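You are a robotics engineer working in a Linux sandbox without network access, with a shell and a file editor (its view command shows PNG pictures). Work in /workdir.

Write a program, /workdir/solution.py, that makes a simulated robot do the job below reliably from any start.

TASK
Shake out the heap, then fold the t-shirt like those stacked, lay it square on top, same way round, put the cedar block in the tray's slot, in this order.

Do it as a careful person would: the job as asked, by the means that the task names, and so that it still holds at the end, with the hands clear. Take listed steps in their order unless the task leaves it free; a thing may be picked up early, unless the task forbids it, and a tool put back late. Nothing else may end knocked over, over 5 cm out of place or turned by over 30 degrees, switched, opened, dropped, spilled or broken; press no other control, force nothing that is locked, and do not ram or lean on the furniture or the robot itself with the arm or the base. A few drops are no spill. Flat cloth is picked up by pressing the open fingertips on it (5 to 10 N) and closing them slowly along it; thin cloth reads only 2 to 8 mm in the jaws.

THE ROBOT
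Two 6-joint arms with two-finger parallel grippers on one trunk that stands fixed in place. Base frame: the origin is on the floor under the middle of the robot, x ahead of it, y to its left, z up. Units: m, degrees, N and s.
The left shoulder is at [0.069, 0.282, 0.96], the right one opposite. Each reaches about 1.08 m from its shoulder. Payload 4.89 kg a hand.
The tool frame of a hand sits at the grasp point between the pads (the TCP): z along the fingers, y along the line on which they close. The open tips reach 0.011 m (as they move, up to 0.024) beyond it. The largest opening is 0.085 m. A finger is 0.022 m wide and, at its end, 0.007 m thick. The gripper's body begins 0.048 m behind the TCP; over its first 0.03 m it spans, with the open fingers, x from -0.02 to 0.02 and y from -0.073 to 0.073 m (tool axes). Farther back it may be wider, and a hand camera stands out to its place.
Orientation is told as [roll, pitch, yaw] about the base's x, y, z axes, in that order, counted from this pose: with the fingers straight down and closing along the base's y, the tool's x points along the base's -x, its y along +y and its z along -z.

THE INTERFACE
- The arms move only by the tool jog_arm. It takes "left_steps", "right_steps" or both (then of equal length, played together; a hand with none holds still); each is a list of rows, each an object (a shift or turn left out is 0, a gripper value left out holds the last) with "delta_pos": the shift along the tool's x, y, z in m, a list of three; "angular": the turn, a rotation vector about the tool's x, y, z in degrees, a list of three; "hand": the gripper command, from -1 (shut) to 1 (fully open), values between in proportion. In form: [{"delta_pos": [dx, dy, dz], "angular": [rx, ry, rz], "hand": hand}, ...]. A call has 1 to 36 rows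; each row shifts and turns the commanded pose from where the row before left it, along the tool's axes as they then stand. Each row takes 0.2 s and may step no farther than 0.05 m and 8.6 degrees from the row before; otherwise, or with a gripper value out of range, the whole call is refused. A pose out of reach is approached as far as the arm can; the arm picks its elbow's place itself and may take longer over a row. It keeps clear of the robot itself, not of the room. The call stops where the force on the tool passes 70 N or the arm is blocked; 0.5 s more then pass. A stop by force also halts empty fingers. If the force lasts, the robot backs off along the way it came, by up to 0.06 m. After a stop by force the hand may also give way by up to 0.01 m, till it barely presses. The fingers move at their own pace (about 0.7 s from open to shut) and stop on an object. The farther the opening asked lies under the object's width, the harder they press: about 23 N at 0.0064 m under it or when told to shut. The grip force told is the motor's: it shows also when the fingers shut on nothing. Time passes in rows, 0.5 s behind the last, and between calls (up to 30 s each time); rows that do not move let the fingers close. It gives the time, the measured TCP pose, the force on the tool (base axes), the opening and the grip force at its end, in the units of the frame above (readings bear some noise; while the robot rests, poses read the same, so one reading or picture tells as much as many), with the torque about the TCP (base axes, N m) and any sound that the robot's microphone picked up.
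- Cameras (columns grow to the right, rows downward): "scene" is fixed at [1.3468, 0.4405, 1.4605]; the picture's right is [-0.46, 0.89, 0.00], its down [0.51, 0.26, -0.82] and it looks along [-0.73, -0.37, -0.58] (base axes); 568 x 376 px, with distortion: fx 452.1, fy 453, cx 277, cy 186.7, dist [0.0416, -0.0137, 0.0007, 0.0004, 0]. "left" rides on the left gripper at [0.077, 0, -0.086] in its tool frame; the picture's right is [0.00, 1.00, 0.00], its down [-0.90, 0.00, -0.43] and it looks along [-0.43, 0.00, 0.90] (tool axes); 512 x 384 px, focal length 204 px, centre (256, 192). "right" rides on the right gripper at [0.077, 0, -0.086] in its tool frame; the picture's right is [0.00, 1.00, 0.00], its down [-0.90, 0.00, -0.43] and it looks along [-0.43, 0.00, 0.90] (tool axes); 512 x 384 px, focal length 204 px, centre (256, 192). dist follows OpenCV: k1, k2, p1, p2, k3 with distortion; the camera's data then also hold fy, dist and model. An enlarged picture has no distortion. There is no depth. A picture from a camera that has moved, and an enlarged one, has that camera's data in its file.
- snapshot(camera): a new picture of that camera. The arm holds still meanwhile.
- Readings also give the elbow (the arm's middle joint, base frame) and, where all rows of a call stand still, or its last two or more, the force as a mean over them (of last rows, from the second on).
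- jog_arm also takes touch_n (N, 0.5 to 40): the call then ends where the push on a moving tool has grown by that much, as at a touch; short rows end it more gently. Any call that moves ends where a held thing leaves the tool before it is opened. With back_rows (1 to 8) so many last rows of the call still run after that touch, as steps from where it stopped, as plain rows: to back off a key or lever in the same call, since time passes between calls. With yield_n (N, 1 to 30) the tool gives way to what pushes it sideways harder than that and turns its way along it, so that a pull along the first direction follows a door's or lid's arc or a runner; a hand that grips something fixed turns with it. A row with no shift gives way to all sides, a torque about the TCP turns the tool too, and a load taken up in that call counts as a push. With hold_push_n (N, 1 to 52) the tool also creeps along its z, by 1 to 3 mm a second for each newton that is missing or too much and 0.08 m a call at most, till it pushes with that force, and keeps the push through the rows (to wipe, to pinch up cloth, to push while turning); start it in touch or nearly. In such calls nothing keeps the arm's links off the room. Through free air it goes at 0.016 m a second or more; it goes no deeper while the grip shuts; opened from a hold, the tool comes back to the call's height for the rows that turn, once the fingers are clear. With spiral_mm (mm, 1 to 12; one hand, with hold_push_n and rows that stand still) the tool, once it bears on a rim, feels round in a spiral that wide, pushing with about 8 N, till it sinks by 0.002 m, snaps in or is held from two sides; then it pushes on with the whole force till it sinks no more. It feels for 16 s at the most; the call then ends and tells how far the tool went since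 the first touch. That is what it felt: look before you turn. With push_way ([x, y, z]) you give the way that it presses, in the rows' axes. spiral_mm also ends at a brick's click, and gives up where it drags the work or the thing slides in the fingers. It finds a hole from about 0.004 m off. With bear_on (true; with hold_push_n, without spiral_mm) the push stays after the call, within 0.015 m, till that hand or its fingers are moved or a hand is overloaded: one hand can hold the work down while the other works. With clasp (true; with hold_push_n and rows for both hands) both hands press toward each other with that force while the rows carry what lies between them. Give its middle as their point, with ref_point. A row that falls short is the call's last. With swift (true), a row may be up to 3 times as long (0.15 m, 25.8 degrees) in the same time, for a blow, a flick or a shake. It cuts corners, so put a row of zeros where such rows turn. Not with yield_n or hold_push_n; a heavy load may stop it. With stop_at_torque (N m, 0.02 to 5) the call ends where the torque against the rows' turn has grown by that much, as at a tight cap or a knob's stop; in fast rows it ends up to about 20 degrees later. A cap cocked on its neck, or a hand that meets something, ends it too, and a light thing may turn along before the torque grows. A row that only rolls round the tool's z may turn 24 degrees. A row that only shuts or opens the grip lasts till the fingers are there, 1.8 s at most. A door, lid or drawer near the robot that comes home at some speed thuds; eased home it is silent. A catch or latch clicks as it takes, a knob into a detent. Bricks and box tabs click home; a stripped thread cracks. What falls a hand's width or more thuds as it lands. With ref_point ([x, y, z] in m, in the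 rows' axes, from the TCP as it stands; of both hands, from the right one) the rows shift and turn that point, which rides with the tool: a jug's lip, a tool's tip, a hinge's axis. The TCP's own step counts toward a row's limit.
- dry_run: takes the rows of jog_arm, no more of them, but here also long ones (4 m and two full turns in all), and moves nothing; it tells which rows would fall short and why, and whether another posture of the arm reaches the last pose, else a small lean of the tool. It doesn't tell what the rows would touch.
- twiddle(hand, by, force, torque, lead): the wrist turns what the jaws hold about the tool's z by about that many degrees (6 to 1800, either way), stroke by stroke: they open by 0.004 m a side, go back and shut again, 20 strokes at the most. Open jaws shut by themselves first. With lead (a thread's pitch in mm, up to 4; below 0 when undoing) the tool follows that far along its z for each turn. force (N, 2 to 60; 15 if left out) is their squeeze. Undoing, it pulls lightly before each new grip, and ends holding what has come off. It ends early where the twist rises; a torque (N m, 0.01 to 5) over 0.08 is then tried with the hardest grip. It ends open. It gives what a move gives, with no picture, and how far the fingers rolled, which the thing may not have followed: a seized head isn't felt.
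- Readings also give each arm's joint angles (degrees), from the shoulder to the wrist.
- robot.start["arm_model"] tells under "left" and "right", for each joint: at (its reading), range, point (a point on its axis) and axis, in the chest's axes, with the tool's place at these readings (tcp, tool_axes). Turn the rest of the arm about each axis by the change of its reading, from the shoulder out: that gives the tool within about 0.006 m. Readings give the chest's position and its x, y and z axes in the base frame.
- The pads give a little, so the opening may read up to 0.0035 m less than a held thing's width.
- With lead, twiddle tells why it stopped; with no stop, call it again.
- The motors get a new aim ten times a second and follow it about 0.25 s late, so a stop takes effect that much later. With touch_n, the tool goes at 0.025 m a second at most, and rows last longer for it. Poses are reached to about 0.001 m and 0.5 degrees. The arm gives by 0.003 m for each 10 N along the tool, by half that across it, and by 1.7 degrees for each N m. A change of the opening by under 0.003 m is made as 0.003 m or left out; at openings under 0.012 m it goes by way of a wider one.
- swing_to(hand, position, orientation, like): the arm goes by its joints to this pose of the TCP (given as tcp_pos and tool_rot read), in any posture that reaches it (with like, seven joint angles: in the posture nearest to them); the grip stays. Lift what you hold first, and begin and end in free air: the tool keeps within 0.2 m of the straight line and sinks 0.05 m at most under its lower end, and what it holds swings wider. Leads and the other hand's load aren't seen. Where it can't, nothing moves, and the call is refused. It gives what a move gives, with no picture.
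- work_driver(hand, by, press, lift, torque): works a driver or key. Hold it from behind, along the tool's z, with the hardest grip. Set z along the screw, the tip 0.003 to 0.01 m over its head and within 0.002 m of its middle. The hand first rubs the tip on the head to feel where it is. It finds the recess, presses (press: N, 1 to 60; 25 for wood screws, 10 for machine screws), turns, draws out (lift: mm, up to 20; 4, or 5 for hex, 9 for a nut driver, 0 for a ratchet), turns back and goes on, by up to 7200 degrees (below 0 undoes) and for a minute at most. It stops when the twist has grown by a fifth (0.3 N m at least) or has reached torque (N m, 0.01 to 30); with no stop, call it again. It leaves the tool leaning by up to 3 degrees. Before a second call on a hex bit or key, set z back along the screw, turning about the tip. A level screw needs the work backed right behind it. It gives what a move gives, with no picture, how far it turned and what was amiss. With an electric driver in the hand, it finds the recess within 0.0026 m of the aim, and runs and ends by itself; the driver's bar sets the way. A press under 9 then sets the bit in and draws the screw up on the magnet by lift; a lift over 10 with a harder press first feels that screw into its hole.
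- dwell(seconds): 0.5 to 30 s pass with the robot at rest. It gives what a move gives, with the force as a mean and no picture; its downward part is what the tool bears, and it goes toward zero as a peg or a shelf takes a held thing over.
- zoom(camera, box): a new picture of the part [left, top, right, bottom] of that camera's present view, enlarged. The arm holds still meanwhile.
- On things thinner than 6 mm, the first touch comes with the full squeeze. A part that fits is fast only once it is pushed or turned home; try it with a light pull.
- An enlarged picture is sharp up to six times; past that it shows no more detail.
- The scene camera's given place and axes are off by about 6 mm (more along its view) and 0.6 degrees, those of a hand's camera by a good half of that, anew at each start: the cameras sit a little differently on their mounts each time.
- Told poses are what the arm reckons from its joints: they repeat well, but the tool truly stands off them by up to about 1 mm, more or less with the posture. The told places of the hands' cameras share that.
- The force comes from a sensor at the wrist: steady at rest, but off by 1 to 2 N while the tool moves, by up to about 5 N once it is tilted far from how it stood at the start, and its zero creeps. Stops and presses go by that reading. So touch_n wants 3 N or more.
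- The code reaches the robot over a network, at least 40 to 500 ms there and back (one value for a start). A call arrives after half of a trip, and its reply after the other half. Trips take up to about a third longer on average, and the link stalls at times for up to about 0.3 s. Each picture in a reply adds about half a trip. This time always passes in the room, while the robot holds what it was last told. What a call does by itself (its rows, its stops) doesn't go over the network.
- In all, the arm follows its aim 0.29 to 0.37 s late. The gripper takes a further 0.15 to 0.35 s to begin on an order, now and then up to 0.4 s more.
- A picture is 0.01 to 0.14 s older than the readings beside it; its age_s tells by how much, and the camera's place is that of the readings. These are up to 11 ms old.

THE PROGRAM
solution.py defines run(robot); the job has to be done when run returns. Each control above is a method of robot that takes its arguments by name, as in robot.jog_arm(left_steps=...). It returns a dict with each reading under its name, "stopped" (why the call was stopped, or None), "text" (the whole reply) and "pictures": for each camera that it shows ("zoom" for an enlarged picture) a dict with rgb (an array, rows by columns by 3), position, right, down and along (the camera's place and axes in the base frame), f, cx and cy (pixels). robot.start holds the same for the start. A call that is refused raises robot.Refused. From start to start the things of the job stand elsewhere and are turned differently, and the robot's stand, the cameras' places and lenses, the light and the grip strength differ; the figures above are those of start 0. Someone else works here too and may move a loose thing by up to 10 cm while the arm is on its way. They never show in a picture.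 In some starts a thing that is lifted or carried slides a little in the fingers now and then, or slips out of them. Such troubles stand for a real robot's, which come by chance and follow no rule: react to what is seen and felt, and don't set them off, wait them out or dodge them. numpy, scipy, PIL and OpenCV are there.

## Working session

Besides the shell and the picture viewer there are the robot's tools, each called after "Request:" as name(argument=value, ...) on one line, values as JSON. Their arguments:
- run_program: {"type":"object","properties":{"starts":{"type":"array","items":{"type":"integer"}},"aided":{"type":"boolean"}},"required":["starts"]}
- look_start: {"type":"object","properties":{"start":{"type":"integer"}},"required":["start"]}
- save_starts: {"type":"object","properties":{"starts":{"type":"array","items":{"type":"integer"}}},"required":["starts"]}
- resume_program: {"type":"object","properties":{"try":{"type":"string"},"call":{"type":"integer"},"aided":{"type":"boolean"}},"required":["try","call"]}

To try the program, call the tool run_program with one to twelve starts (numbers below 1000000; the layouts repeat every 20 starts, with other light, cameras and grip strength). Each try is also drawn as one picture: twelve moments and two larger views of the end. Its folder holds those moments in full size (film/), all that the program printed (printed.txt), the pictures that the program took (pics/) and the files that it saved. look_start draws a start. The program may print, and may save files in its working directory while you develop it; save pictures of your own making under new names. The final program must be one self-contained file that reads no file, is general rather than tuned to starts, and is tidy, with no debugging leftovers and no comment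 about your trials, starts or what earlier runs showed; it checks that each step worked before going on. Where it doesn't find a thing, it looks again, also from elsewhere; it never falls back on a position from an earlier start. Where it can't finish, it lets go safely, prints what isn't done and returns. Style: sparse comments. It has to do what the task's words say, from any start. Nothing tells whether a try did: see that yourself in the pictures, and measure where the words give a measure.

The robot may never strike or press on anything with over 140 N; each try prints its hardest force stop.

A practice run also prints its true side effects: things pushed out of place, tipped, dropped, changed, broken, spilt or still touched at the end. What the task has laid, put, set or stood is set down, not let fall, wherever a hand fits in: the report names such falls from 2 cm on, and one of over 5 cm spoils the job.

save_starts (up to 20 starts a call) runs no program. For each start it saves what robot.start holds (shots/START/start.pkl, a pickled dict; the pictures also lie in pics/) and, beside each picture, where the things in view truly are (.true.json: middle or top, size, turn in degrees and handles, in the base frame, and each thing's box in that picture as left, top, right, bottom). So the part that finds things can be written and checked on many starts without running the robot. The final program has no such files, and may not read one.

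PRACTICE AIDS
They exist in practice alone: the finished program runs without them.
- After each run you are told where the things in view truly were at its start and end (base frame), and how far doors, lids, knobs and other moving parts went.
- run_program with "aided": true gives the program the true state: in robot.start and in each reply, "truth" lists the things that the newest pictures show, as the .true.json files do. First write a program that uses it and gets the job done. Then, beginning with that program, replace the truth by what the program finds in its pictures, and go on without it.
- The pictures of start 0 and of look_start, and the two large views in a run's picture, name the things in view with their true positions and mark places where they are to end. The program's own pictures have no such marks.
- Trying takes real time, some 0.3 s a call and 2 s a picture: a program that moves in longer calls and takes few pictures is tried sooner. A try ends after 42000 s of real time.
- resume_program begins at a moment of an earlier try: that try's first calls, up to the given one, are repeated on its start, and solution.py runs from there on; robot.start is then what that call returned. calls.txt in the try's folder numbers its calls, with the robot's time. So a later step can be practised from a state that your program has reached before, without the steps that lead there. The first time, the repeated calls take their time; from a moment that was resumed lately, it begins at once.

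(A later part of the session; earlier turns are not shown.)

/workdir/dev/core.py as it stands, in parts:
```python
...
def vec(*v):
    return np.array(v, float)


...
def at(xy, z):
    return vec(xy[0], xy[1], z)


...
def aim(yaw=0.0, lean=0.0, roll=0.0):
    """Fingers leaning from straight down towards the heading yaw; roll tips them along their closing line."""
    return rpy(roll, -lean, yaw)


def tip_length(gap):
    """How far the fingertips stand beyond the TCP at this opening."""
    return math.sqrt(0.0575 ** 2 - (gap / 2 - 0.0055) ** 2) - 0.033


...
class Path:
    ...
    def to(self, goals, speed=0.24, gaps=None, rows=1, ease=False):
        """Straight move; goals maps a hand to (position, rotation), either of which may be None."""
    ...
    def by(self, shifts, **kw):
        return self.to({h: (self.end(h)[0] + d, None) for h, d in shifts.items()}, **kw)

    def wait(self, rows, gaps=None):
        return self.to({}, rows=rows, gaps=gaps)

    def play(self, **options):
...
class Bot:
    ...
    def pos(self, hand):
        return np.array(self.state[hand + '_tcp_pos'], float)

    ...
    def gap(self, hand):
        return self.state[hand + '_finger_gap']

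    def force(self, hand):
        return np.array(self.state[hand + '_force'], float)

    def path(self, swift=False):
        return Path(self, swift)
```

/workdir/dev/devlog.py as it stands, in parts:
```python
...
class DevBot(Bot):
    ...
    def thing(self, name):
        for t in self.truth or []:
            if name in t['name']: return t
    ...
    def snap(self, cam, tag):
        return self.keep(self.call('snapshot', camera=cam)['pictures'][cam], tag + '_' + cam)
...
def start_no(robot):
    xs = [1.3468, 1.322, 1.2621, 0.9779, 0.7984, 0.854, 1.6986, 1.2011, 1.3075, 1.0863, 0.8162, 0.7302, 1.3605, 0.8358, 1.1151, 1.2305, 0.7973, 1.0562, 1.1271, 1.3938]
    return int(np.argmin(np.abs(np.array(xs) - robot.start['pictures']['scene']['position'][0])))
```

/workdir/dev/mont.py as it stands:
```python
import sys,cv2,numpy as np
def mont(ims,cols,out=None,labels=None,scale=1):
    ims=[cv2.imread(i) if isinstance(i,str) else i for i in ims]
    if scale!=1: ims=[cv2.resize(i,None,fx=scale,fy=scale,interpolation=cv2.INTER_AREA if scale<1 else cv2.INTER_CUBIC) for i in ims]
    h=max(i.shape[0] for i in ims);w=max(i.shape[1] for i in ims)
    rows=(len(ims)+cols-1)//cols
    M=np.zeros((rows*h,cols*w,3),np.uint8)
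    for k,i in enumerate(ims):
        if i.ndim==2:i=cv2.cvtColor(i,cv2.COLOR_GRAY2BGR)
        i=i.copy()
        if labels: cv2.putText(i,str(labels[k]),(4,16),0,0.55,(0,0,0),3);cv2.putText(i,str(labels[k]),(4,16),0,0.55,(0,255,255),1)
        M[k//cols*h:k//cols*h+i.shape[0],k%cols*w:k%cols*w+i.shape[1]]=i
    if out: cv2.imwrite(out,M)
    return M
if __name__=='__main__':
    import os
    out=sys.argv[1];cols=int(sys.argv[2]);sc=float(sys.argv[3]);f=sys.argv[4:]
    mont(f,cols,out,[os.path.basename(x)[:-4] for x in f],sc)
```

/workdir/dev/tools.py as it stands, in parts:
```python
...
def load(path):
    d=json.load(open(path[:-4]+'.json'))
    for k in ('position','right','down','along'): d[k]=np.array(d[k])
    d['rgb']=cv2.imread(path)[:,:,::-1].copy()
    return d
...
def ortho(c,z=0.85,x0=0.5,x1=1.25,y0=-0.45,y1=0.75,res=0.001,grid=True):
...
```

View /workdir/dev/a.png

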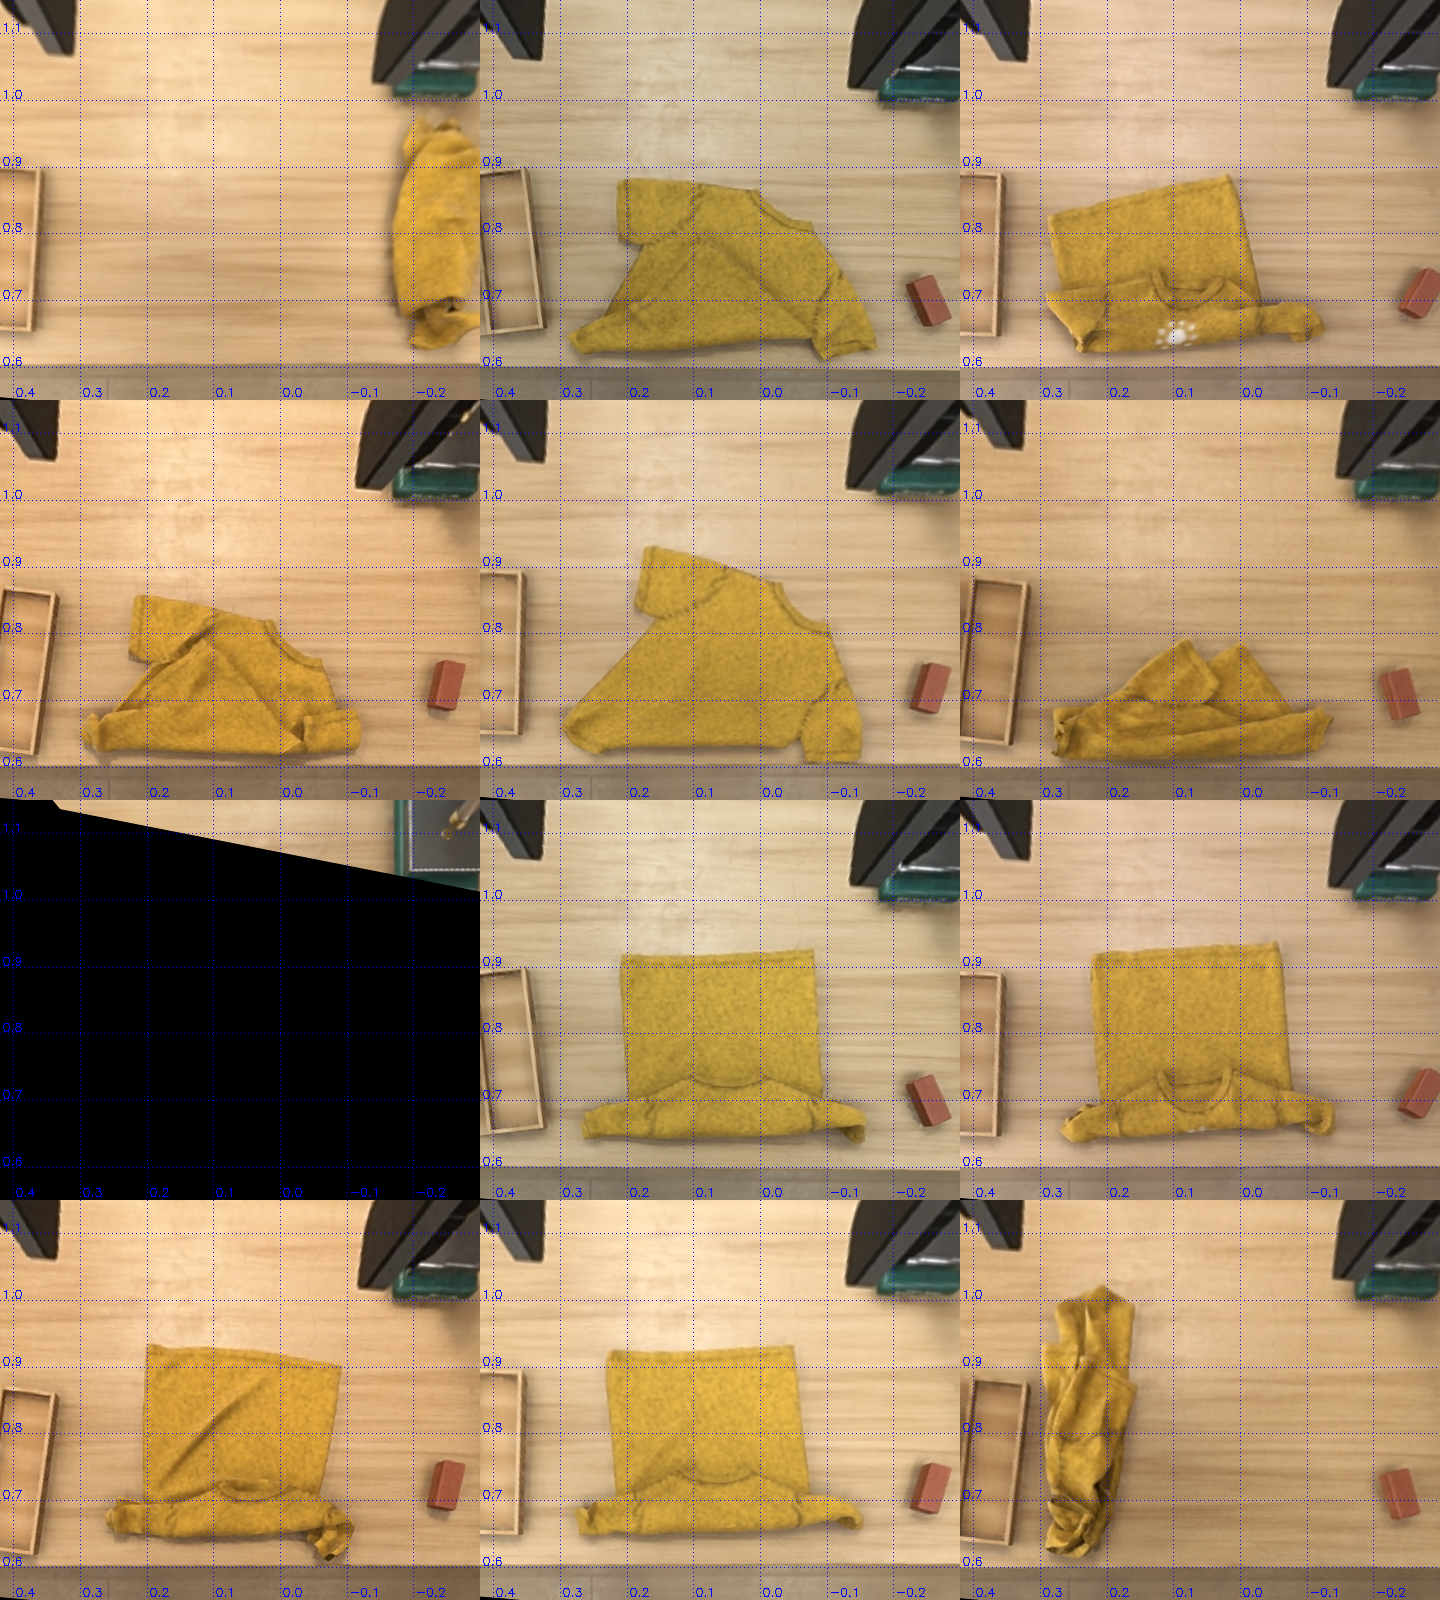

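```bash
cd /workdir; python3 - <<'E'
import json
for t in json.load(open('shots/0/pics/000_scene.true.json'))['things']: print(t)
E
for s in 1 2 3 7; do python3 - <<E
import json,glob
for p in ('p12*left','p15*left'):
    d=json.load(open(glob.glob('runs/005_start$s/'+p+'.json')[0]))['truth']; print($s,{k:d[k] for k in d if k not in('name','box')})
E
done; tail -25 runs/005_start2/log.txt | cut -c1-260
```

```text
{'name': 'yellow t-shirt', 'centre': [0.821, 0.065, 0.887], 'corners': [[0.765, 0.146, 0.857], [0.751, 0.027, 0.852], [0.889, -0.024, 0.876], [0.887, 0.11, 0.864]], 'top_z': 0.964, 'own_corners': [[0.888, 0.097, 0.854], [0.819, 0.099, 0.852], [0.757, 0.137, 0.855], [0.856, -0.025, 0.855]], 'lies_open': 0.18, 'neck': [0.758, 0.02, 0.859], 'box': [164, 195, 277, 281]}
{'name': 'cedar block', 'centre': [0.726, -0.266, 0.86], 'size': [0.032, 0.07, 0.02], 'yaw': -108.0, 'tilt': 0, 'foot_top_z': [0.85, 0.87], 'box': [110, 168, 144, 191]}
{'name': "tray's slot", 'top': [0.772, 0.398, 0.858], 'size': [0.068, 0.224], 'yaw': -94.0}
{'name': 'folded green t-shirt', 'centre': [0.782, 0.549, 0.909], 'size': [0.18, 0.199, 0.02], 'yaw': -93.0, 'tilt': 0, 'foot_top_z': [0.899, 0.919], 'box': [439, 254, 570, 377]}
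{'name': 'wooden tray', 'centre': [0.779, 0.507, 0.859], 'size': [0.3, 0.24, 0.018], 'yaw': -94.0, 'tilt': 0, 'foot_top_z': [0.85, 0.868], 'box': [356, 240, 513, 381]}
{'name': 'folded white t-shirt', 'centre': [0.784, 0.554, 0.888], 'size': [0.18, 0.199, 0.02], 'yaw': -92.0, 'tilt': 0, 'foot_top_z': [0.876, 0.901], 'box': [441, 325, 570, 382]}
{'name': 'folded blue t-shirt', 'centre': [0.778, 0.548, 0.868], 'size': [0.18, 0.199, 0.02], 'yaw': -95.0, 'tilt': 0, 'foot_top_z': [0.855, 0.88], 'box': [434, 319, 528, 381]}
1 {'centre': [0.722, 0.067, 0.856], 'corners': [[0.633, -0.17, 0.86], [0.822, -0.076, 0.852], [0.877, 0.218, 0.856], [0.625, 0.268, 0.859]], 'top_z': 0.879, 'own_corners': [[0.793, 0.096, 0.868], [0.649, 0.279, 0.864], [0.883, 0.206, 0.856], [0.646, -0.165, 0.851]], 'lies_open': 0.67, 'neck': [0.837, -0.029, 0.852]}
1 {'centre': [0.744, 0.057, 0.857], 'corners': [[0.643, 0.263, 0.858], [0.647, -0.155, 0.853], [0.928, -0.073, 0.86], [0.916, 0.208, 0.863]], 'top_z': 0.891, 'own_corners': [[0.928, -0.073, 0.86], [0.914, 0.209, 0.853], [0.679, 0.262, 0.862], [0.658, -0.146, 0.855]], 'lies_open': 0.72, 'neck': [0.736, 0.05, 0.856]}
2 {'centre': [0.712, 0.107, 0.859], 'corners': [[0.629, 0.247, 0.854], [0.654, -0.125, 0.862], [0.887, 0.016, 0.86], [0.828, 0.287, 0.852]], 'top_z': 0.894, 'own_corners': [[0.828, 0.287, 0.852], [0.887, 0.016, 0.86], [0.674, -0.122, 0.851], [0.707, 0.278, 0.861]], 'lies_open': 0.61, 'neck': [0.73, 0.079, 0.856]}
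2 {'centre': [0.749, 0.068, 0.856], 'corners': [[0.654, 0.267, 0.86], [0.652, -0.137, 0.865], [0.935, -0.057, 0.859], [0.921, 0.222, 0.852]], 'top_z': 0.885, 'own_corners': [[0.921, 0.222, 0.852], [0.935, -0.057, 0.859], [0.669, -0.139, 0.863], [0.663, 0.265, 0.854]], 'lies_open': 0.72, 'neck': [0.739, 0.068, 0.856]}
3 {'centre': [0.698, 0.093, 0.858], 'corners': [[0.627, -0.116, 0.862], [0.762, -0.065, 0.855], [0.856, 0.212, 0.852], [0.642, 0.291, 0.863]], 'top_z': 0.895, 'own_corners': [[0.79, 0.114, 0.863], [0.67, 0.271, 0.858], [0.858, 0.201, 0.853], [0.674, -0.117, 0.855]], 'lies_open': 0.56, 'neck': [0.783, -0.019, 0.852]}
3 {'centre': [0.742, 0.059, 0.857], 'corners': [[0.628, -0.099, 0.861], [0.902, -0.097, 0.853], [0.93, 0.195, 0.859], [0.662, 0.255, 0.851]], 'top_z': 0.887, 'own_corners': [[0.902, -0.097, 0.853], [0.93, 0.195, 0.859], [0.685, 0.244, 0.876], [0.624, -0.084, 0.881]], 'lies_open': 0.7, 'neck': [0.711, 0.04, 0.859]}
7 {'centre': [0.725, 0.065, 0.855], 'corners': [[0.611, -0.147, 0.858], [0.809, -0.101, 0.859], [0.923, 0.172, 0.857], [0.632, 0.281, 0.853]], 'top_z': 0.873, 'own_corners': [[0.745, 0.109, 0.851], [0.657, 0.3, 0.853], [0.926, 0.16, 0.857], [0.626, -0.151, 0.854]], 'lies_open': 0.76, 'neck': [0.832, -0.057, 0.852]}
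7 {'centre': [0.745, 0.074, 0.856], 'corners': [[0.647, 0.271, 0.859], [0.659, -0.151, 0.859], [0.928, -0.051, 0.852], [0.915, 0.226, 0.859]], 'top_z': 0.882, 'own_corners': [[0.928, -0.051, 0.852], [0.915, 0.226, 0.859], [0.686, 0.269, 0.866], [0.675, -0.148, 0.861]], 'lies_open': 0.7, 'neck': [0.736, 0.067, 0.856]}
     T [[0.739, 0.247, 1.042], [0.789, -0.003, 1.012], [0.798, -0.122, 1.257], [0.821, 0.271, 1.203]] [0.834, 0.074, 1.187] 0.22 1.282
#24 jog_arm n=7 t=45.9 real=91  {'swift': True} | l [0.785, 0.234, 1.272] [0, -44, -10] F[0.4, -4.7, -0.9] g0.0039 | r [0.78, -0.118, 1.28] [0, -45, 10] F[0.2, 4.7, -2.7] g0.0036
     T [[0.77, 0.257, 1.04], [0.792, -0.004, 1.011], [0.798, -0.122, 1.257], [0.812, 0.268, 1.202]] [0.829, 0.074, 1.187] 0.2 1.283
   #25 pic p11_diag_scene
#26 jog_arm n=19 t=51.8 real=169  {'swift': True} | l [0.721, 0.121, 1.25] [0, -5, -5] F[0.3, -0.2, -0.6] g0.0851 | r [0.6, -0.25, 1.199] [0, -10, 20] F[-0.1, 0.2, -1.2] g0.0851
     T [[0.828, 0.287, 0.852], [0.887, 0.016, 0.86], [0.674, -0.122, 0.851], [0.707, 0.278, 0.861]] [0.73, 0.079, 0.856] 0.61 0.894
   #27 pic p12_diaglaid_left
   #28 pic p13_diaglaid_scene
#29 jog_arm n=7 t=55.9 real=58  {'swift': True} | l [0.704, 0.258, 0.881] [0, -10, -15] F[0.1, -0.4, 0.0] g0.0403 | r [0.673, -0.102, 0.882] [0, -10, 15] F[0.2, 0.7, -0.4] g0.0403
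     T [[0.828, 0.287, 0.852], [0.887, 0.016, 0.86], [0.674, -0.125, 0.851], [0.703, 0.278, 0.851]] [0.73, 0.079, 0.856] 0.61 0.89
#30 jog_arm n=5 t=63.9 real=324   | l [0.704, 0.257, 0.879] [0, -10, -15] F[-1.4, -3.4, 11.5] g0.0059 | r [0.674, -0.101, 0.878] [0, -10, 15] F[-0.3, 2.3, 9.3] g0.0036
     T [[0.822, 0.293, 0.852], [0.883, 0.021, 0.861], [0.67, -0.103, 0.85], [0.696, 0.26, 0.85]] [0.731, 0.08, 0.856] 0.58 0.886
#31 jog_arm n=8 t=66.4 real=80  {'swift': True} | l [0.782, 0.227, 1.324] [0, -50, -10] F[0.1, -2.4, -1.2] g0.0053 | r [0.784, -0.109, 1.325] [0, -49, 10] F[0.3, 1.6, -3.6] g0.0036
     T [[0.835, 0.205, 1.013], [0.828, -0.067, 1.016], [0.798, -0.107, 1.301], [0.794, 0.225, 1.296]] [0.852, 0.068, 1.23] 0.22 1.327
#32 jog_arm n=11 t=68.6 real=52 stopped in row 4 (right hand): the force on the tool changed by as much as was asked; the commanded pose now lies on the row's line, as far along as the tool got {'touch_n': 3} | l [0.781, 0.248, 1.324] [0, -50, -10] F[0.2, -3.5
     ! stopped in row 4 (right hand): the force on the tool changed by as much as was asked; the commanded pose now lies on the row's line, as far along as the tool got
     T [[0.792, 0.198, 1.011], [0.807, -0.069, 1.025], [0.798, -0.129, 1.3], [0.794, 0.247, 1.296]] [0.855, 0.073, 1.281] 0.22 1.326
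#33 jog_arm n=7 t=70.9 real=59  {'swift': True} | l [0.782, 0.248, 1.324] [0, -50, -10] F[0.1, -3.5, -1.3] g0.0053 | r [0.784, -0.13, 1.324] [0, -49, 10] F[0.2, 2.7, -3.2] g0.0036
     T [[0.786, 0.198, 1.011], [0.809, -0.071, 1.025], [0.798, -0.129, 1.3], [0.794, 0.246, 1.296]] [0.849, 0.072, 1.27] 0.21 1.327
   #34 pic p14_sleeves_scene
#35 jog_arm n=20 t=77.5 real=131  {'swift': True} | l [0.72, 0.121, 1.249] [0, -5, -5] F[-0.1, -0.4, -0.4] g0.0848 | r [0.6, -0.25, 1.199] [0, -10, 20] F[-0.4, 1.0, -1.3] g0.0851
     T [[0.921, 0.222, 0.852], [0.935, -0.057, 0.859], [0.669, -0.139, 0.863], [0.663, 0.265, 0.854]] [0.739, 0.068, 0.856] 0.72 0.885
   #36 pic p15_flat_left
   #37 pic p16_flat_zleft
   #38 pic p17_flat_scene
```

```bash
cd /workdir; ls runs/004_start0/pics | head -30; python3 dev/mont.py dev/a.png 2 1.4 runs/004_start0/pics/00[1-9]*.png; python3 dev/mont.py dev/b.png 3 1.0 runs/005_start{1,2,7}/p07*.png runs/005_start{1,2,7}/p14*.png
```

```text
000_left.json
000_left.png
000_right.json
000_right.png
000_scene.json
000_scene.png
002_left.json
002_left.png
003_right.json
003_right.png
004_zoom.json
004_zoom.png
```

View /workdir/dev/a.png

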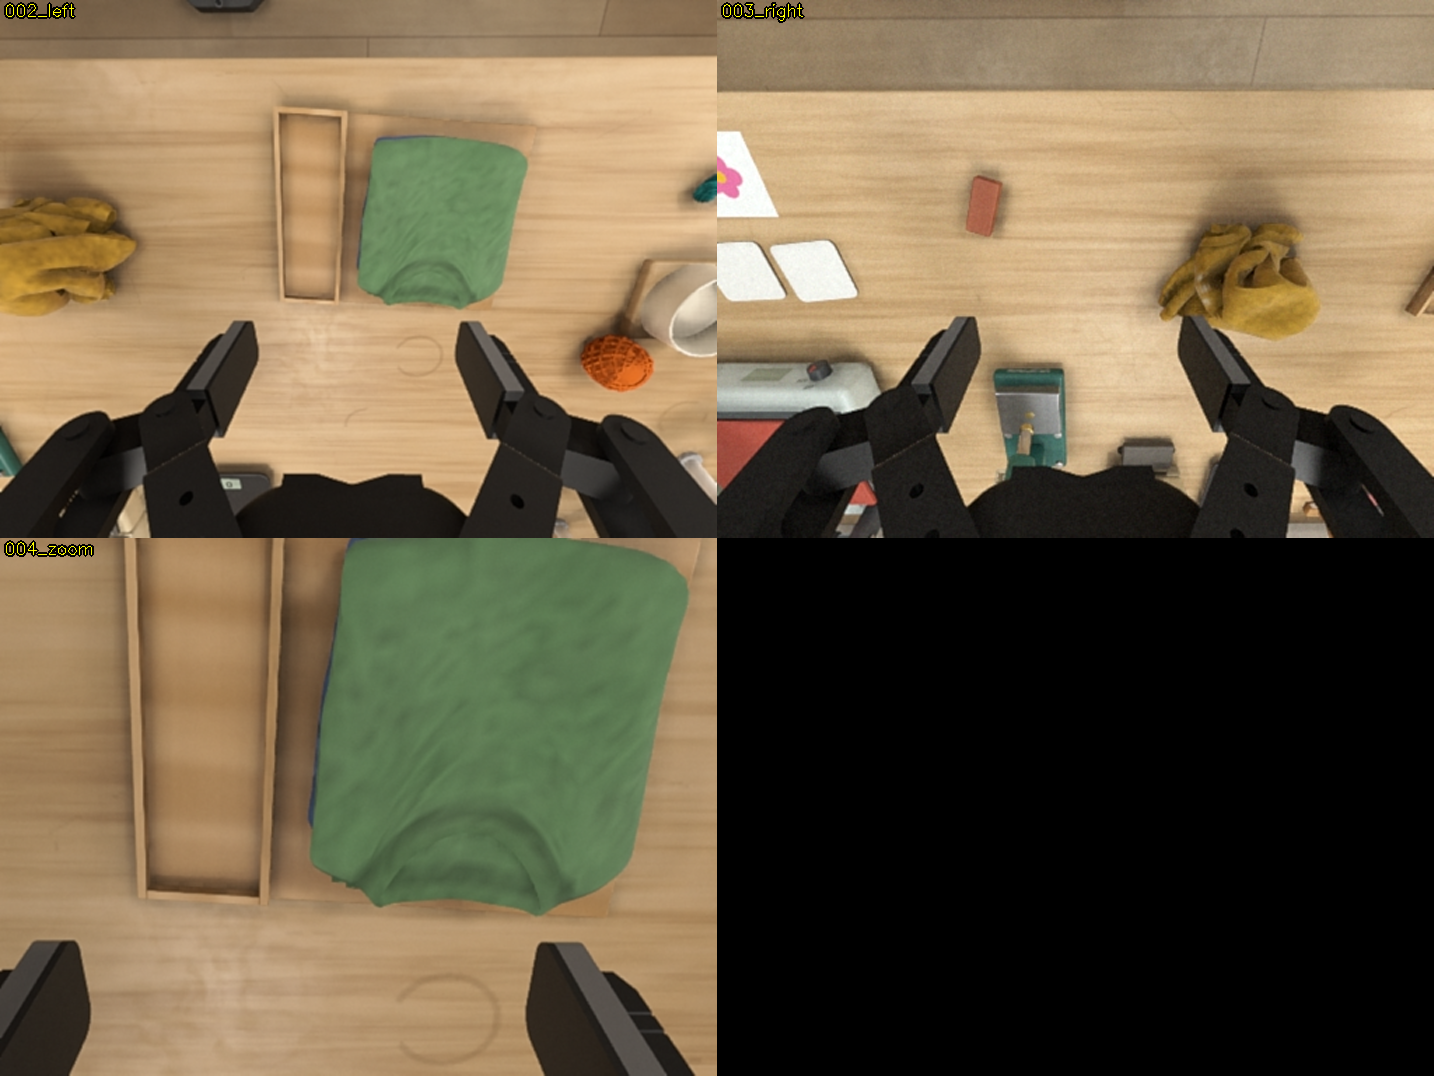

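View /workdir/dev/b.png

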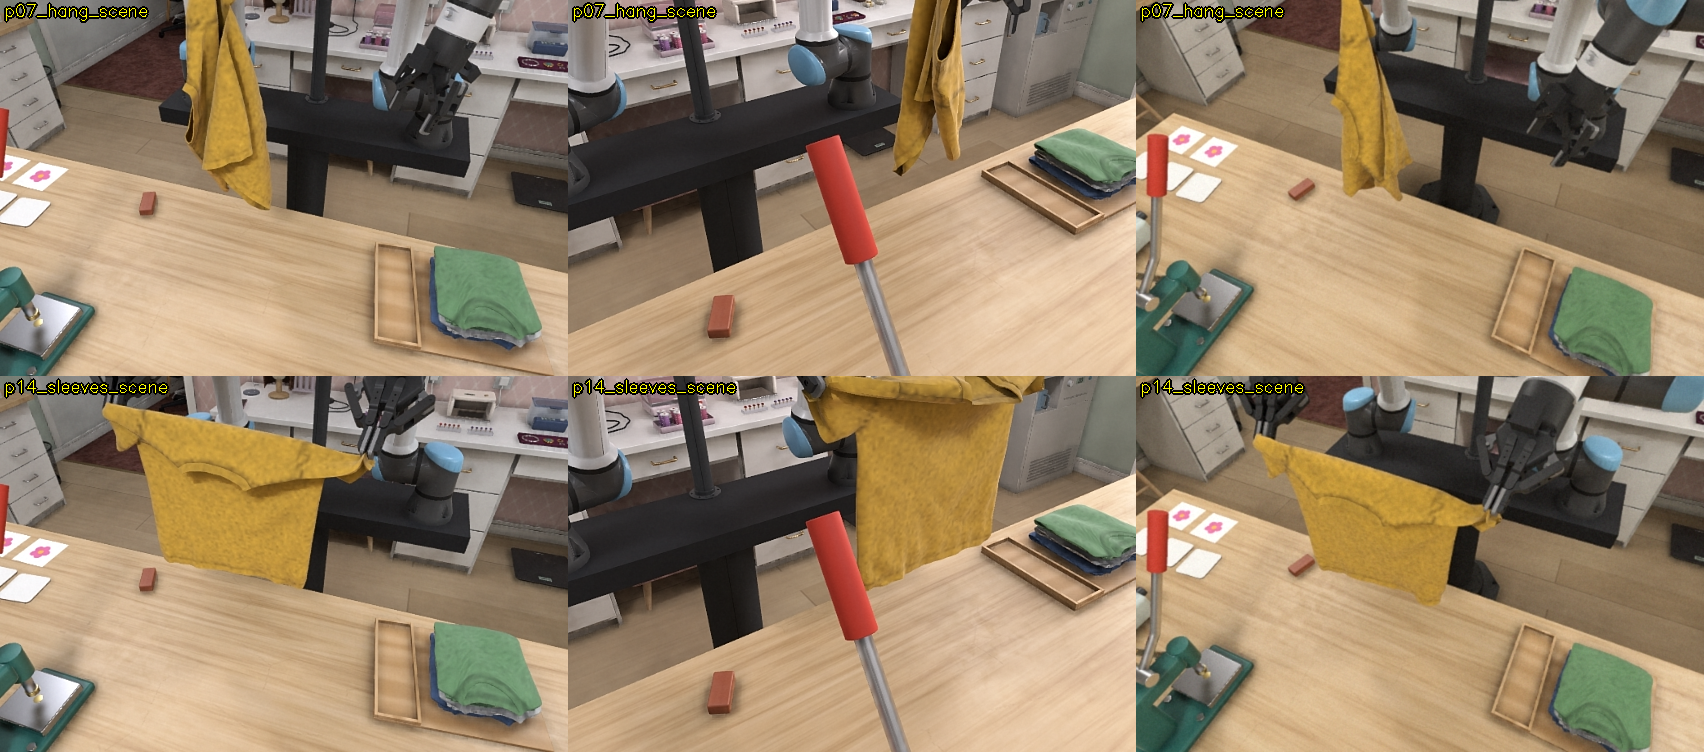

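```bash
cd /workdir; cat > dev/e5.py <<'E'

def run(robot):
    b = DevBot(robot); s = start_no(robot)
    def report(tag):
        for n in ('green', 'white t', 'wooden tray'):
            t = b.thing(n)
            if t: print(tag, n, t['centre'], t['yaw'], t['tilt'])
    R = aim(0, 0)
    b.path(True).to({'left': (vec(0.76, 0.48, 1.1), R)}, speed=0.5, gaps={'left': 0.03}).play()
    report('start')
    g = b.thing('green'); c = vec(*g['centre']); slot = b.thing('slot')
    for off in ((0, 0), (-0.08, -0.07)):
        b.path(True).to({'left': (at(c[:2] + off, 0.919 + 0.045), R)}).play()
        b.path().by({'left': vec(0, 0, -0.04)}).play(touch_n=3)
        print('touch z', b.pos('left')[2] - tip_length(0.03), b.force('left'))
        b.path().by({'left': vec(0, 0, -0.003)}).wait(3).play()
        print('press z', b.pos('left')[2] - tip_length(0.03), b.force('left'))
        b.path().by({'left': vec(0, 0.012, 0)}, rows=2).wait(2).play()
        print('slide', b.force('left')); report('slide')
        b.path().by({'left': vec(0, 0, 0.04)}).play()
    yaw = slot['yaw'] + 90; side = vec(-math.sin(math.radians(yaw)), math.cos(math.radians(yaw)), 0)
    p = at(slot['top'], 0.861 + tip_length(0.01)) - 0.037 * side
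    R = aim(yaw, 0)
    b.path(True).to({'left': (p + vec(0, 0, 0.1), R)}).play()
    b.path().to({'left': (p, R)}, speed=0.12).wait(1, {'left': 0}).play()
    print('rim gap', b.gap('left'), b.force('left')); b.snap('scene', 'rim')
    b.path().by({'left': vec(0, -0.02, 0)}, rows=4).play(touch_n=15)
    print('pull', b.pos('left') - p, b.force('left'), b.state['stopped']); report('pull')
    if not b.state['stopped']:
        b.path().by({'left': vec(0, -0.1, 0)}, speed=0.1, ease=True).play()
        print('pull', b.pos('left') - p, b.force('left')); report('pull2'); b.snap('scene', 'pulled')
        b.path().by({'left': vec(0, 0.12, 0)}, speed=0.1, ease=True).play()
    b.path().wait(1, {'left': 0.03}).by({'left': vec(0, 0, 0.2)}).play()
    report('end')
E
cat dev/core.py dev/devlog.py dev/e5.py > solution.py
```

```text
(no output)
```

Request:
run_program(starts=[0,1,2], aided=true)

```text
start 0: the program ran to its end; ended at 37 s after 19 calls; force stops 0; side effects: none; picture: runs/007_start0/film.png
truly, at the start (base frame, m): yellow t-shirt middle [0.821, 0.065, 0.887], its own corners (two of the hem, then the upper outer ends) [[0.888, 0.097, 0.854], [0.819, 0.099, 0.852], [0.757, 0.137, 0.855], [0.856, -0.025, 0.855]], the middle of its top edge [0.758, 0.02, 0.859], 18% lying open; cedar block middle [0.726, -0.266, 0.86], turned -108.0 degrees; tray's slot top [0.772, 0.398, 0.858], turned -94.0 degrees; folded green t-shirt middle [0.782, 0.549, 0.909], turned -93.0 degrees; wooden tray middle [0.779, 0.507, 0.859], turned -94.0 degrees; folded white t-shirt middle [0.784, 0.554, 0.888], turned -92.0 degrees; folded blue t-shirt middle [0.778, 0.548, 0.868], turned -95.0 degrees
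truly, at the end (base frame, m): yellow t-shirt middle [0.821, 0.065, 0.887], its own corners (two of the hem, then the upper outer ends) [[0.888, 0.097, 0.854], [0.819, 0.099, 0.852], [0.757, 0.137, 0.855], [0.856, -0.025, 0.855]], the middle of its top edge [0.758, 0.02, 0.859], 18% lying open; cedar block middle [0.726, -0.266, 0.86], turned -108.0 degrees; tray's slot top [0.771, 0.4, 0.858], turned -94.0 degrees; folded green t-shirt middle [0.783, 0.554, 0.909], turned -94.0 degrees; wooden tray middle [0.779, 0.508, 0.859], turned -94.0 degrees; folded white t-shirt middle [0.784, 0.555, 0.888], turned -93.0 degrees; folded blue t-shirt middle [0.778, 0.549, 0.868], turned -96.0 degrees; work table second drawer middle [0.775, 0.395, 0.704], slid to 0.0 (shut 0.0, open 0.296)
truly, parts that move: work table second drawer slides from 0 (shut) to 296 (open) mm: 0 at the start, 0 to 0 on the way, 0 at the end; work table first drawer slides from 0 (shut) to 296 (open) mm: 0 at the start, 0 to 0 on the way, 0 at the end; work table third drawer slides from 0 (shut) to 296 (open) mm: 0 at the start, 0 to 0 on the way, 0 at the end
start green [0.782, 0.549, 0.909] -93.0 0
start white t [0.784, 0.554, 0.888] -92.0 0
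start wooden tray [0.779, 0.507, 0.859] -94.0 0
touch z 0.9184902124849688 [-0.2 -0.3 -0.1]
press z 0.9156902124849687 [ 0.2 -0.3  2.4]
slide [-0.3 -1.2  2.2]
slide green [0.783, 0.553, 0.907] -94.0 0
slide white t [0.784, 0.554, 0.888] -92.0 0
slide wooden tray [0.779, 0.507, 0.859] -94.0 0
touch z 0.9183902124849688 [ 0.2  0.1 -0.2]
press z 0.9161902124849687 [-0.1 -0.2  1.7]
slide [ 0.2 -1.8  2. ]
slide green [0.783, 0.553, 0.907] -94.0 0
slide white t [0.784, 0.554, 0.888] -92.0 0
slide wooden tray [0.779, 0.507, 0.859] -94.0 0
rim gap 0.006 [ 0.9 -2.1  0.4]
pull [ 0.00038099 -0.01729013 -0.00059783] [0.1 3.7 0. ] None
pull green [0.782, 0.536, 0.909] -94.0 0
pull white t [0.784, 0.537, 0.888] -92.0 0
pull wooden tray [0.779, 0.49, 0.859] -94.0 0
pull [-0.00061901 -0.11899013 -0.00039783] [-1.9  3.1  0.4]
pull2 green [0.782, 0.435, 0.909] -94.0 0
pull2 white t [0.784, 0.436, 0.888] -93.0 0
pull2 wooden tray [0.779, 0.389, 0.859] -94.0 0
end green [0.783, 0.554, 0.909] -94.0 0
end white t [0.784, 0.555, 0.888] -93.0 0
end wooden tray [0.779, 0.508, 0.859] -94.0 0

start 1: the program ran to its end; ended at 29 s after 19 calls; force stops 0; side effects: none; picture: runs/007_start1/film.png
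truly, at the start (base frame, m): yellow t-shirt middle [0.819, 0.076, 0.887], its own corners (two of the hem, then the upper outer ends) [[0.752, 0.043, 0.854], [0.821, 0.041, 0.852], [0.883, 0.003, 0.855], [0.784, 0.165, 0.855]], the middle of its top edge [0.882, 0.12, 0.859], 18% lying open; cedar block middle [0.704, -0.244, 0.86], turned -66.0 degrees; tray's slot top [0.773, 0.376, 0.858], turned -83.0 degrees
truly, at the end (base frame, m): yellow t-shirt middle [0.819, 0.076, 0.887], its own corners (two of the hem, then the upper outer ends) [[0.752, 0.043, 0.854], [0.821, 0.041, 0.852], [0.883, 0.003, 0.855], [0.784, 0.165, 0.855]], the middle of its top edge [0.882, 0.12, 0.859], 18% lying open; cedar block middle [0.704, -0.244, 0.86], turned -66.0 degrees; tray's slot top [0.772, 0.377, 0.858], turned -83.0 degrees; folded green t-shirt middle [0.755, 0.54, 0.909], turned -84.0 degrees; wooden tray middle [0.758, 0.485, 0.859], turned -83.0 degrees; folded white t-shirt middle [0.753, 0.535, 0.888], turned -81.0 degrees; folded blue t-shirt middle [0.749, 0.528, 0.868], turned -84.0 degrees; work table second drawer middle [0.775, 0.395, 0.704], slid to 0.0 (shut 0.0, open 0.296)
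truly, parts that move: work table second drawer slides from 0 (shut) to 296 (open) mm: 0 at the start, 0 to 0 on the way, 0 at the end; work table first drawer slides from 0 (shut) to 296 (open) mm: 0 at the start, 0 to 0 on the way, 0 at the end; work table third drawer slides from 0 (shut) to 296 (open) mm: 0 at the start, 0 to 0 on the way, 0 at the end
start green [0.754, 0.526, 0.909] -83.0 0
start white t [0.754, 0.534, 0.888] -82.0 0
start wooden tray [0.759, 0.484, 0.859] -83.0 0
touch z 0.9180902124849687 [-0.1  0.1 -0.4]
press z 0.9154902124849688 [-0.2  0.2  2.1]
slide [-0.4 -2.   2.1]
slide green [0.754, 0.535, 0.907] -83.0 0
slide white t [0.754, 0.534, 0.888] -82.0 0
slide wooden tray [0.759, 0.484, 0.859] -83.0 0
touch z 0.9176902124849687 [-0.3  0.1 -0.2]
press z 0.9155902124849687 [-0.5 -0.4  2.3]
slide [ 0.9 -1.2  1.8]
slide green [0.756, 0.539, 0.907] -84.0 0
slide white t [0.754, 0.534, 0.888] -82.0 0
slide wooden tray [0.759, 0.484, 0.859] -83.0 0
rim gap 0.006 [ 0.  -1.3  0.2]
pull [-0.00110917 -0.01867579  0.00010217] [-1.7  4.1  1. ] None
pull green [0.755, 0.522, 0.909] -84.0 0
pull white t [0.753, 0.517, 0.888] -81.0 0
pull wooden tray [0.758, 0.467, 0.859] -83.0 0
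pull [-8.09165706e-04 -1.19075792e-01  2.17395414e-06] [-0.9  4.9  1.5]
pull2 green [0.755, 0.421, 0.909] -84.0 0
pull2 white t [0.754, 0.417, 0.888] -81.0 0
pull2 wooden tray [0.758, 0.366, 0.859] -83.0 0
end green [0.755, 0.54, 0.909] -84.0 0
end white t [0.753, 0.535, 0.888] -81.0 0
end wooden tray [0.758, 0.485, 0.859] -83.0 0

start 2: the program ran to its end; ended at 36 s after 19 calls; force stops 0; side effects: none; picture: runs/007_start2/film.png
truly, at the start (base frame, m): yellow t-shirt middle [0.821, 0.065, 0.887], its own corners (two of the hem, then the upper outer ends) [[0.888, 0.097, 0.854], [0.819, 0.099, 0.852], [0.757, 0.137, 0.855], [0.856, -0.025, 0.855]], the middle of its top edge [0.758, 0.02, 0.859], 18% lying open; cedar block middle [0.709, -0.27, 0.86], turned -120.0 degrees; tray's slot top [0.768, 0.395, 0.858], turned -92.0 degrees
truly, at the end (base frame, m): yellow t-shirt middle [0.821, 0.065, 0.887], its own corners (two of the hem, then the upper outer ends) [[0.888, 0.097, 0.854], [0.819, 0.099, 0.852], [0.757, 0.137, 0.855], [0.856, -0.025, 0.855]], the middle of its top edge [0.758, 0.02, 0.859], 18% lying open; cedar block middle [0.709, -0.27, 0.86], turned -120.0 degrees; tray's slot top [0.769, 0.395, 0.858], turned -92.0 degrees; folded green t-shirt middle [0.775, 0.551, 0.909], turned -92.0 degrees; wooden tray middle [0.773, 0.504, 0.859], turned -92.0 degrees; folded white t-shirt middle [0.776, 0.551, 0.888], turned -91.0 degrees; folded blue t-shirt middle [0.77, 0.545, 0.868], turned -93.0 degrees; work table second drawer middle [0.775, 0.395, 0.704], slid to 0.0 (shut 0.0, open 0.296)
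truly, parts that move: work table second drawer slides from 0 (shut) to 296 (open) mm: 0 at the start, 0 to 0 on the way, 0 at the end; work table first drawer slides from 0 (shut) to 296 (open) mm: 0 at the start, 0 to 0 on the way, 0 at the end; work table third drawer slides from 0 (shut) to 296 (open) mm: 0 at the start, 0 to 0 on the way, 0 at the end
start green [0.774, 0.546, 0.909] -92.0 0
start white t [0.776, 0.551, 0.888] -91.0 0
start wooden tray [0.772, 0.504, 0.859] -92.0 0
touch z 0.9185902124849687 [-0.1  0.  -0.2]
press z 0.9163902124849688 [0.2 0.8 1.3]
slide [ 0.  -0.1  1.2]
slide green [0.774, 0.55, 0.907] -92.0 0
slide white t [0.776, 0.551, 0.888] -91.0 0
slide wooden tray [0.772, 0.504, 0.859] -92.0 0
touch z 0.9181902124849687 [ 0.1  0.1 -0.2]
press z 0.9160902124849687 [ 0.4 -0.5  1.8]
slide [-0.8 -1.4  2.2]
slide green [0.774, 0.55, 0.907] -92.0 0
slide white t [0.776, 0.551, 0.888] -91.0 0
slide wooden tray [0.772, 0.504, 0.859] -92.0 0
rim gap 0.0059 [-0.3 -1.4  0.9]
pull [ 0.00099128 -0.01902254 -0.00059783] [ 0.8  4.3 -0.3] None
pull green [0.774, 0.532, 0.909] -92.0 0
pull white t [0.776, 0.533, 0.888] -91.0 0
pull wooden tray [0.772, 0.486, 0.859] -92.0 0
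pull [ 0.00049128 -0.11982254 -0.00049783] [ 0.1  3.9 -0.3]
pull2 green [0.774, 0.432, 0.909] -92.0 0
pull2 white t [0.775, 0.432, 0.888] -91.0 0
pull2 wooden tray [0.772, 0.385, 0.859] -92.0 0
end green [0.775, 0.551, 0.909] -92.0 0
end white t [0.776, 0.551, 0.888] -91.0 0
end wooden tray [0.773, 0.504, 0.859] -92.0 0
```

```bash
cd /workdir; cat dev/e4.py | head -40; grep -h "touch" runs/006_start0/log.txt | cut -c1-50,200-330 | head -12; cat > dev/t5.py <<'E'
import sys; sys.path.insert(0,'/workdir/dev')
from tools import *
ims=[]
for s in (0,1,2,7,8,10):
    c=load(f'runs/004_start{s}/pics/003_right.png')
    T={t['name']:t for t in json.load(open(f'shots/{s}/pics/000_scene.true.json'))['things']}
    im=ortho(c,0.86,0.68,0.98,-0.08,0.24,0.0007)
    for k,p in enumerate(T['yellow t-shirt']['own_corners']):
        cv2.circle(im,(int((0.24-p[1])/0.0007),int((0.98-p[0])/0.0007)),5,(0,0,255) if k<2 else (255,0,0),2)
    ims.append(im)
mont(ims,3,'dev/a.png')
E
python3 dev/t5.py
```

```text
def dry(b, goals):
    steps = {}
    for h, (q, Q) in goals.items():
        p, R = b.pos(h), b.rot(h)
        steps[h + '_steps'] = [{'delta_pos': (R.T @ (q - p)).tolist(), 'angular': turn_between(R, Q).tolist()}]
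    return b.robot.dry_run(**steps)['text'][:260].replace('\n', ' / ')

def run(robot):
    b = DevBot(robot); s = start_no(robot)
    if s == 0:
        for name, f in (('y-close yaw0', lambda g: aim(0, 10)), ('y-close yaw15 lean30', lambda g: aim(-g * 15, 30)), ('y-close roll15', lambda g: aim(0, 10, -g * 15)),
                        ('x-close', lambda g: aim(-g * 90, 0)), ('x-close lean15', lambda g: aim(-g * 90, 15)), ('x-close lean30', lambda g: aim(-g * 90, 30)), ('45 lean20', lambda g: aim(-g * 45, 20))):
            b.path(True).to({h: (vec(0.68, SIDE[h] * 0.15, 1.1), f(SIDE[h])) for h in HANDS}, speed=0.6, gaps={h: 0.03 for h in HANDS}).play()
            b.log(name)
            b.path().by({h: vec(0, -SIDE[h] * 0.13, 0) for h in HANDS}, rows=13).play()
            b.path().to({h: (vec(0.68, SIDE[h] * 0.15, 1.1), None) for h in HANDS}).play()
        b.log(dry(b, {h: (vec(0.68, SIDE[h] * 0.03, 1.1), aim()) for h in HANDS}))
    if s == 1:
        h = 'left'
        b.path(True).to({h: (vec(0.7, 0.25, 0.95), aim())}, speed=0.6, gaps={h: 0.04}).play()
        for gap, lean in ((0.04, 0), (0.0, 0), (0.085, 0), (0.04, 35)):
            R = aim(0, lean)
            b.path().to({h: (vec(0.7, 0.25, 0.86 + 0.011 * math.sin(math.radians(lean))) - R[:, 2] * tip_length(gap), R)}, gaps={h: gap}).wait(1, {h: gap}).play()
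            b.path().by({h: vec(0, 0, -0.02)}, rows=8).play(touch_n=4)
            b.call('dwell', seconds=0.5)
            b.log('tip z', b.pos(h)[2] + R[2, 2] * tip_length(gap) - 0.011 * math.sin(math.radians(lean)))
            b.call('jog_arm', left_steps=[{'delta_pos': [0, 0, 0.002]}])
            b.call('jog_arm', left_steps=[{'delta_pos': [0, 0, 0.0]}])
            b.call('jog_arm', left_steps=[{'delta_pos': [0, 0, 0.0]}])
            b.path().by({h: vec(0, 0, 0.03)}).play()
    if s == 2:
        h = 'left'
        for k in range(2):
            b.log('plain'); b.path().wait(1, {h: 0.04}).play()
            b.path().wait(1, {h: 0.0}).play()
            b.path().wait(1, {h: 0.04}).play()
            b.log('4 moving rows'); p = b.path()
            for g in (0.03, 0.02, 0.01, 0): p.by({h: vec(0, 0.005, 0)}, gaps={h: g})
            p.play(); b.call('dwell', seconds=0.5)
```

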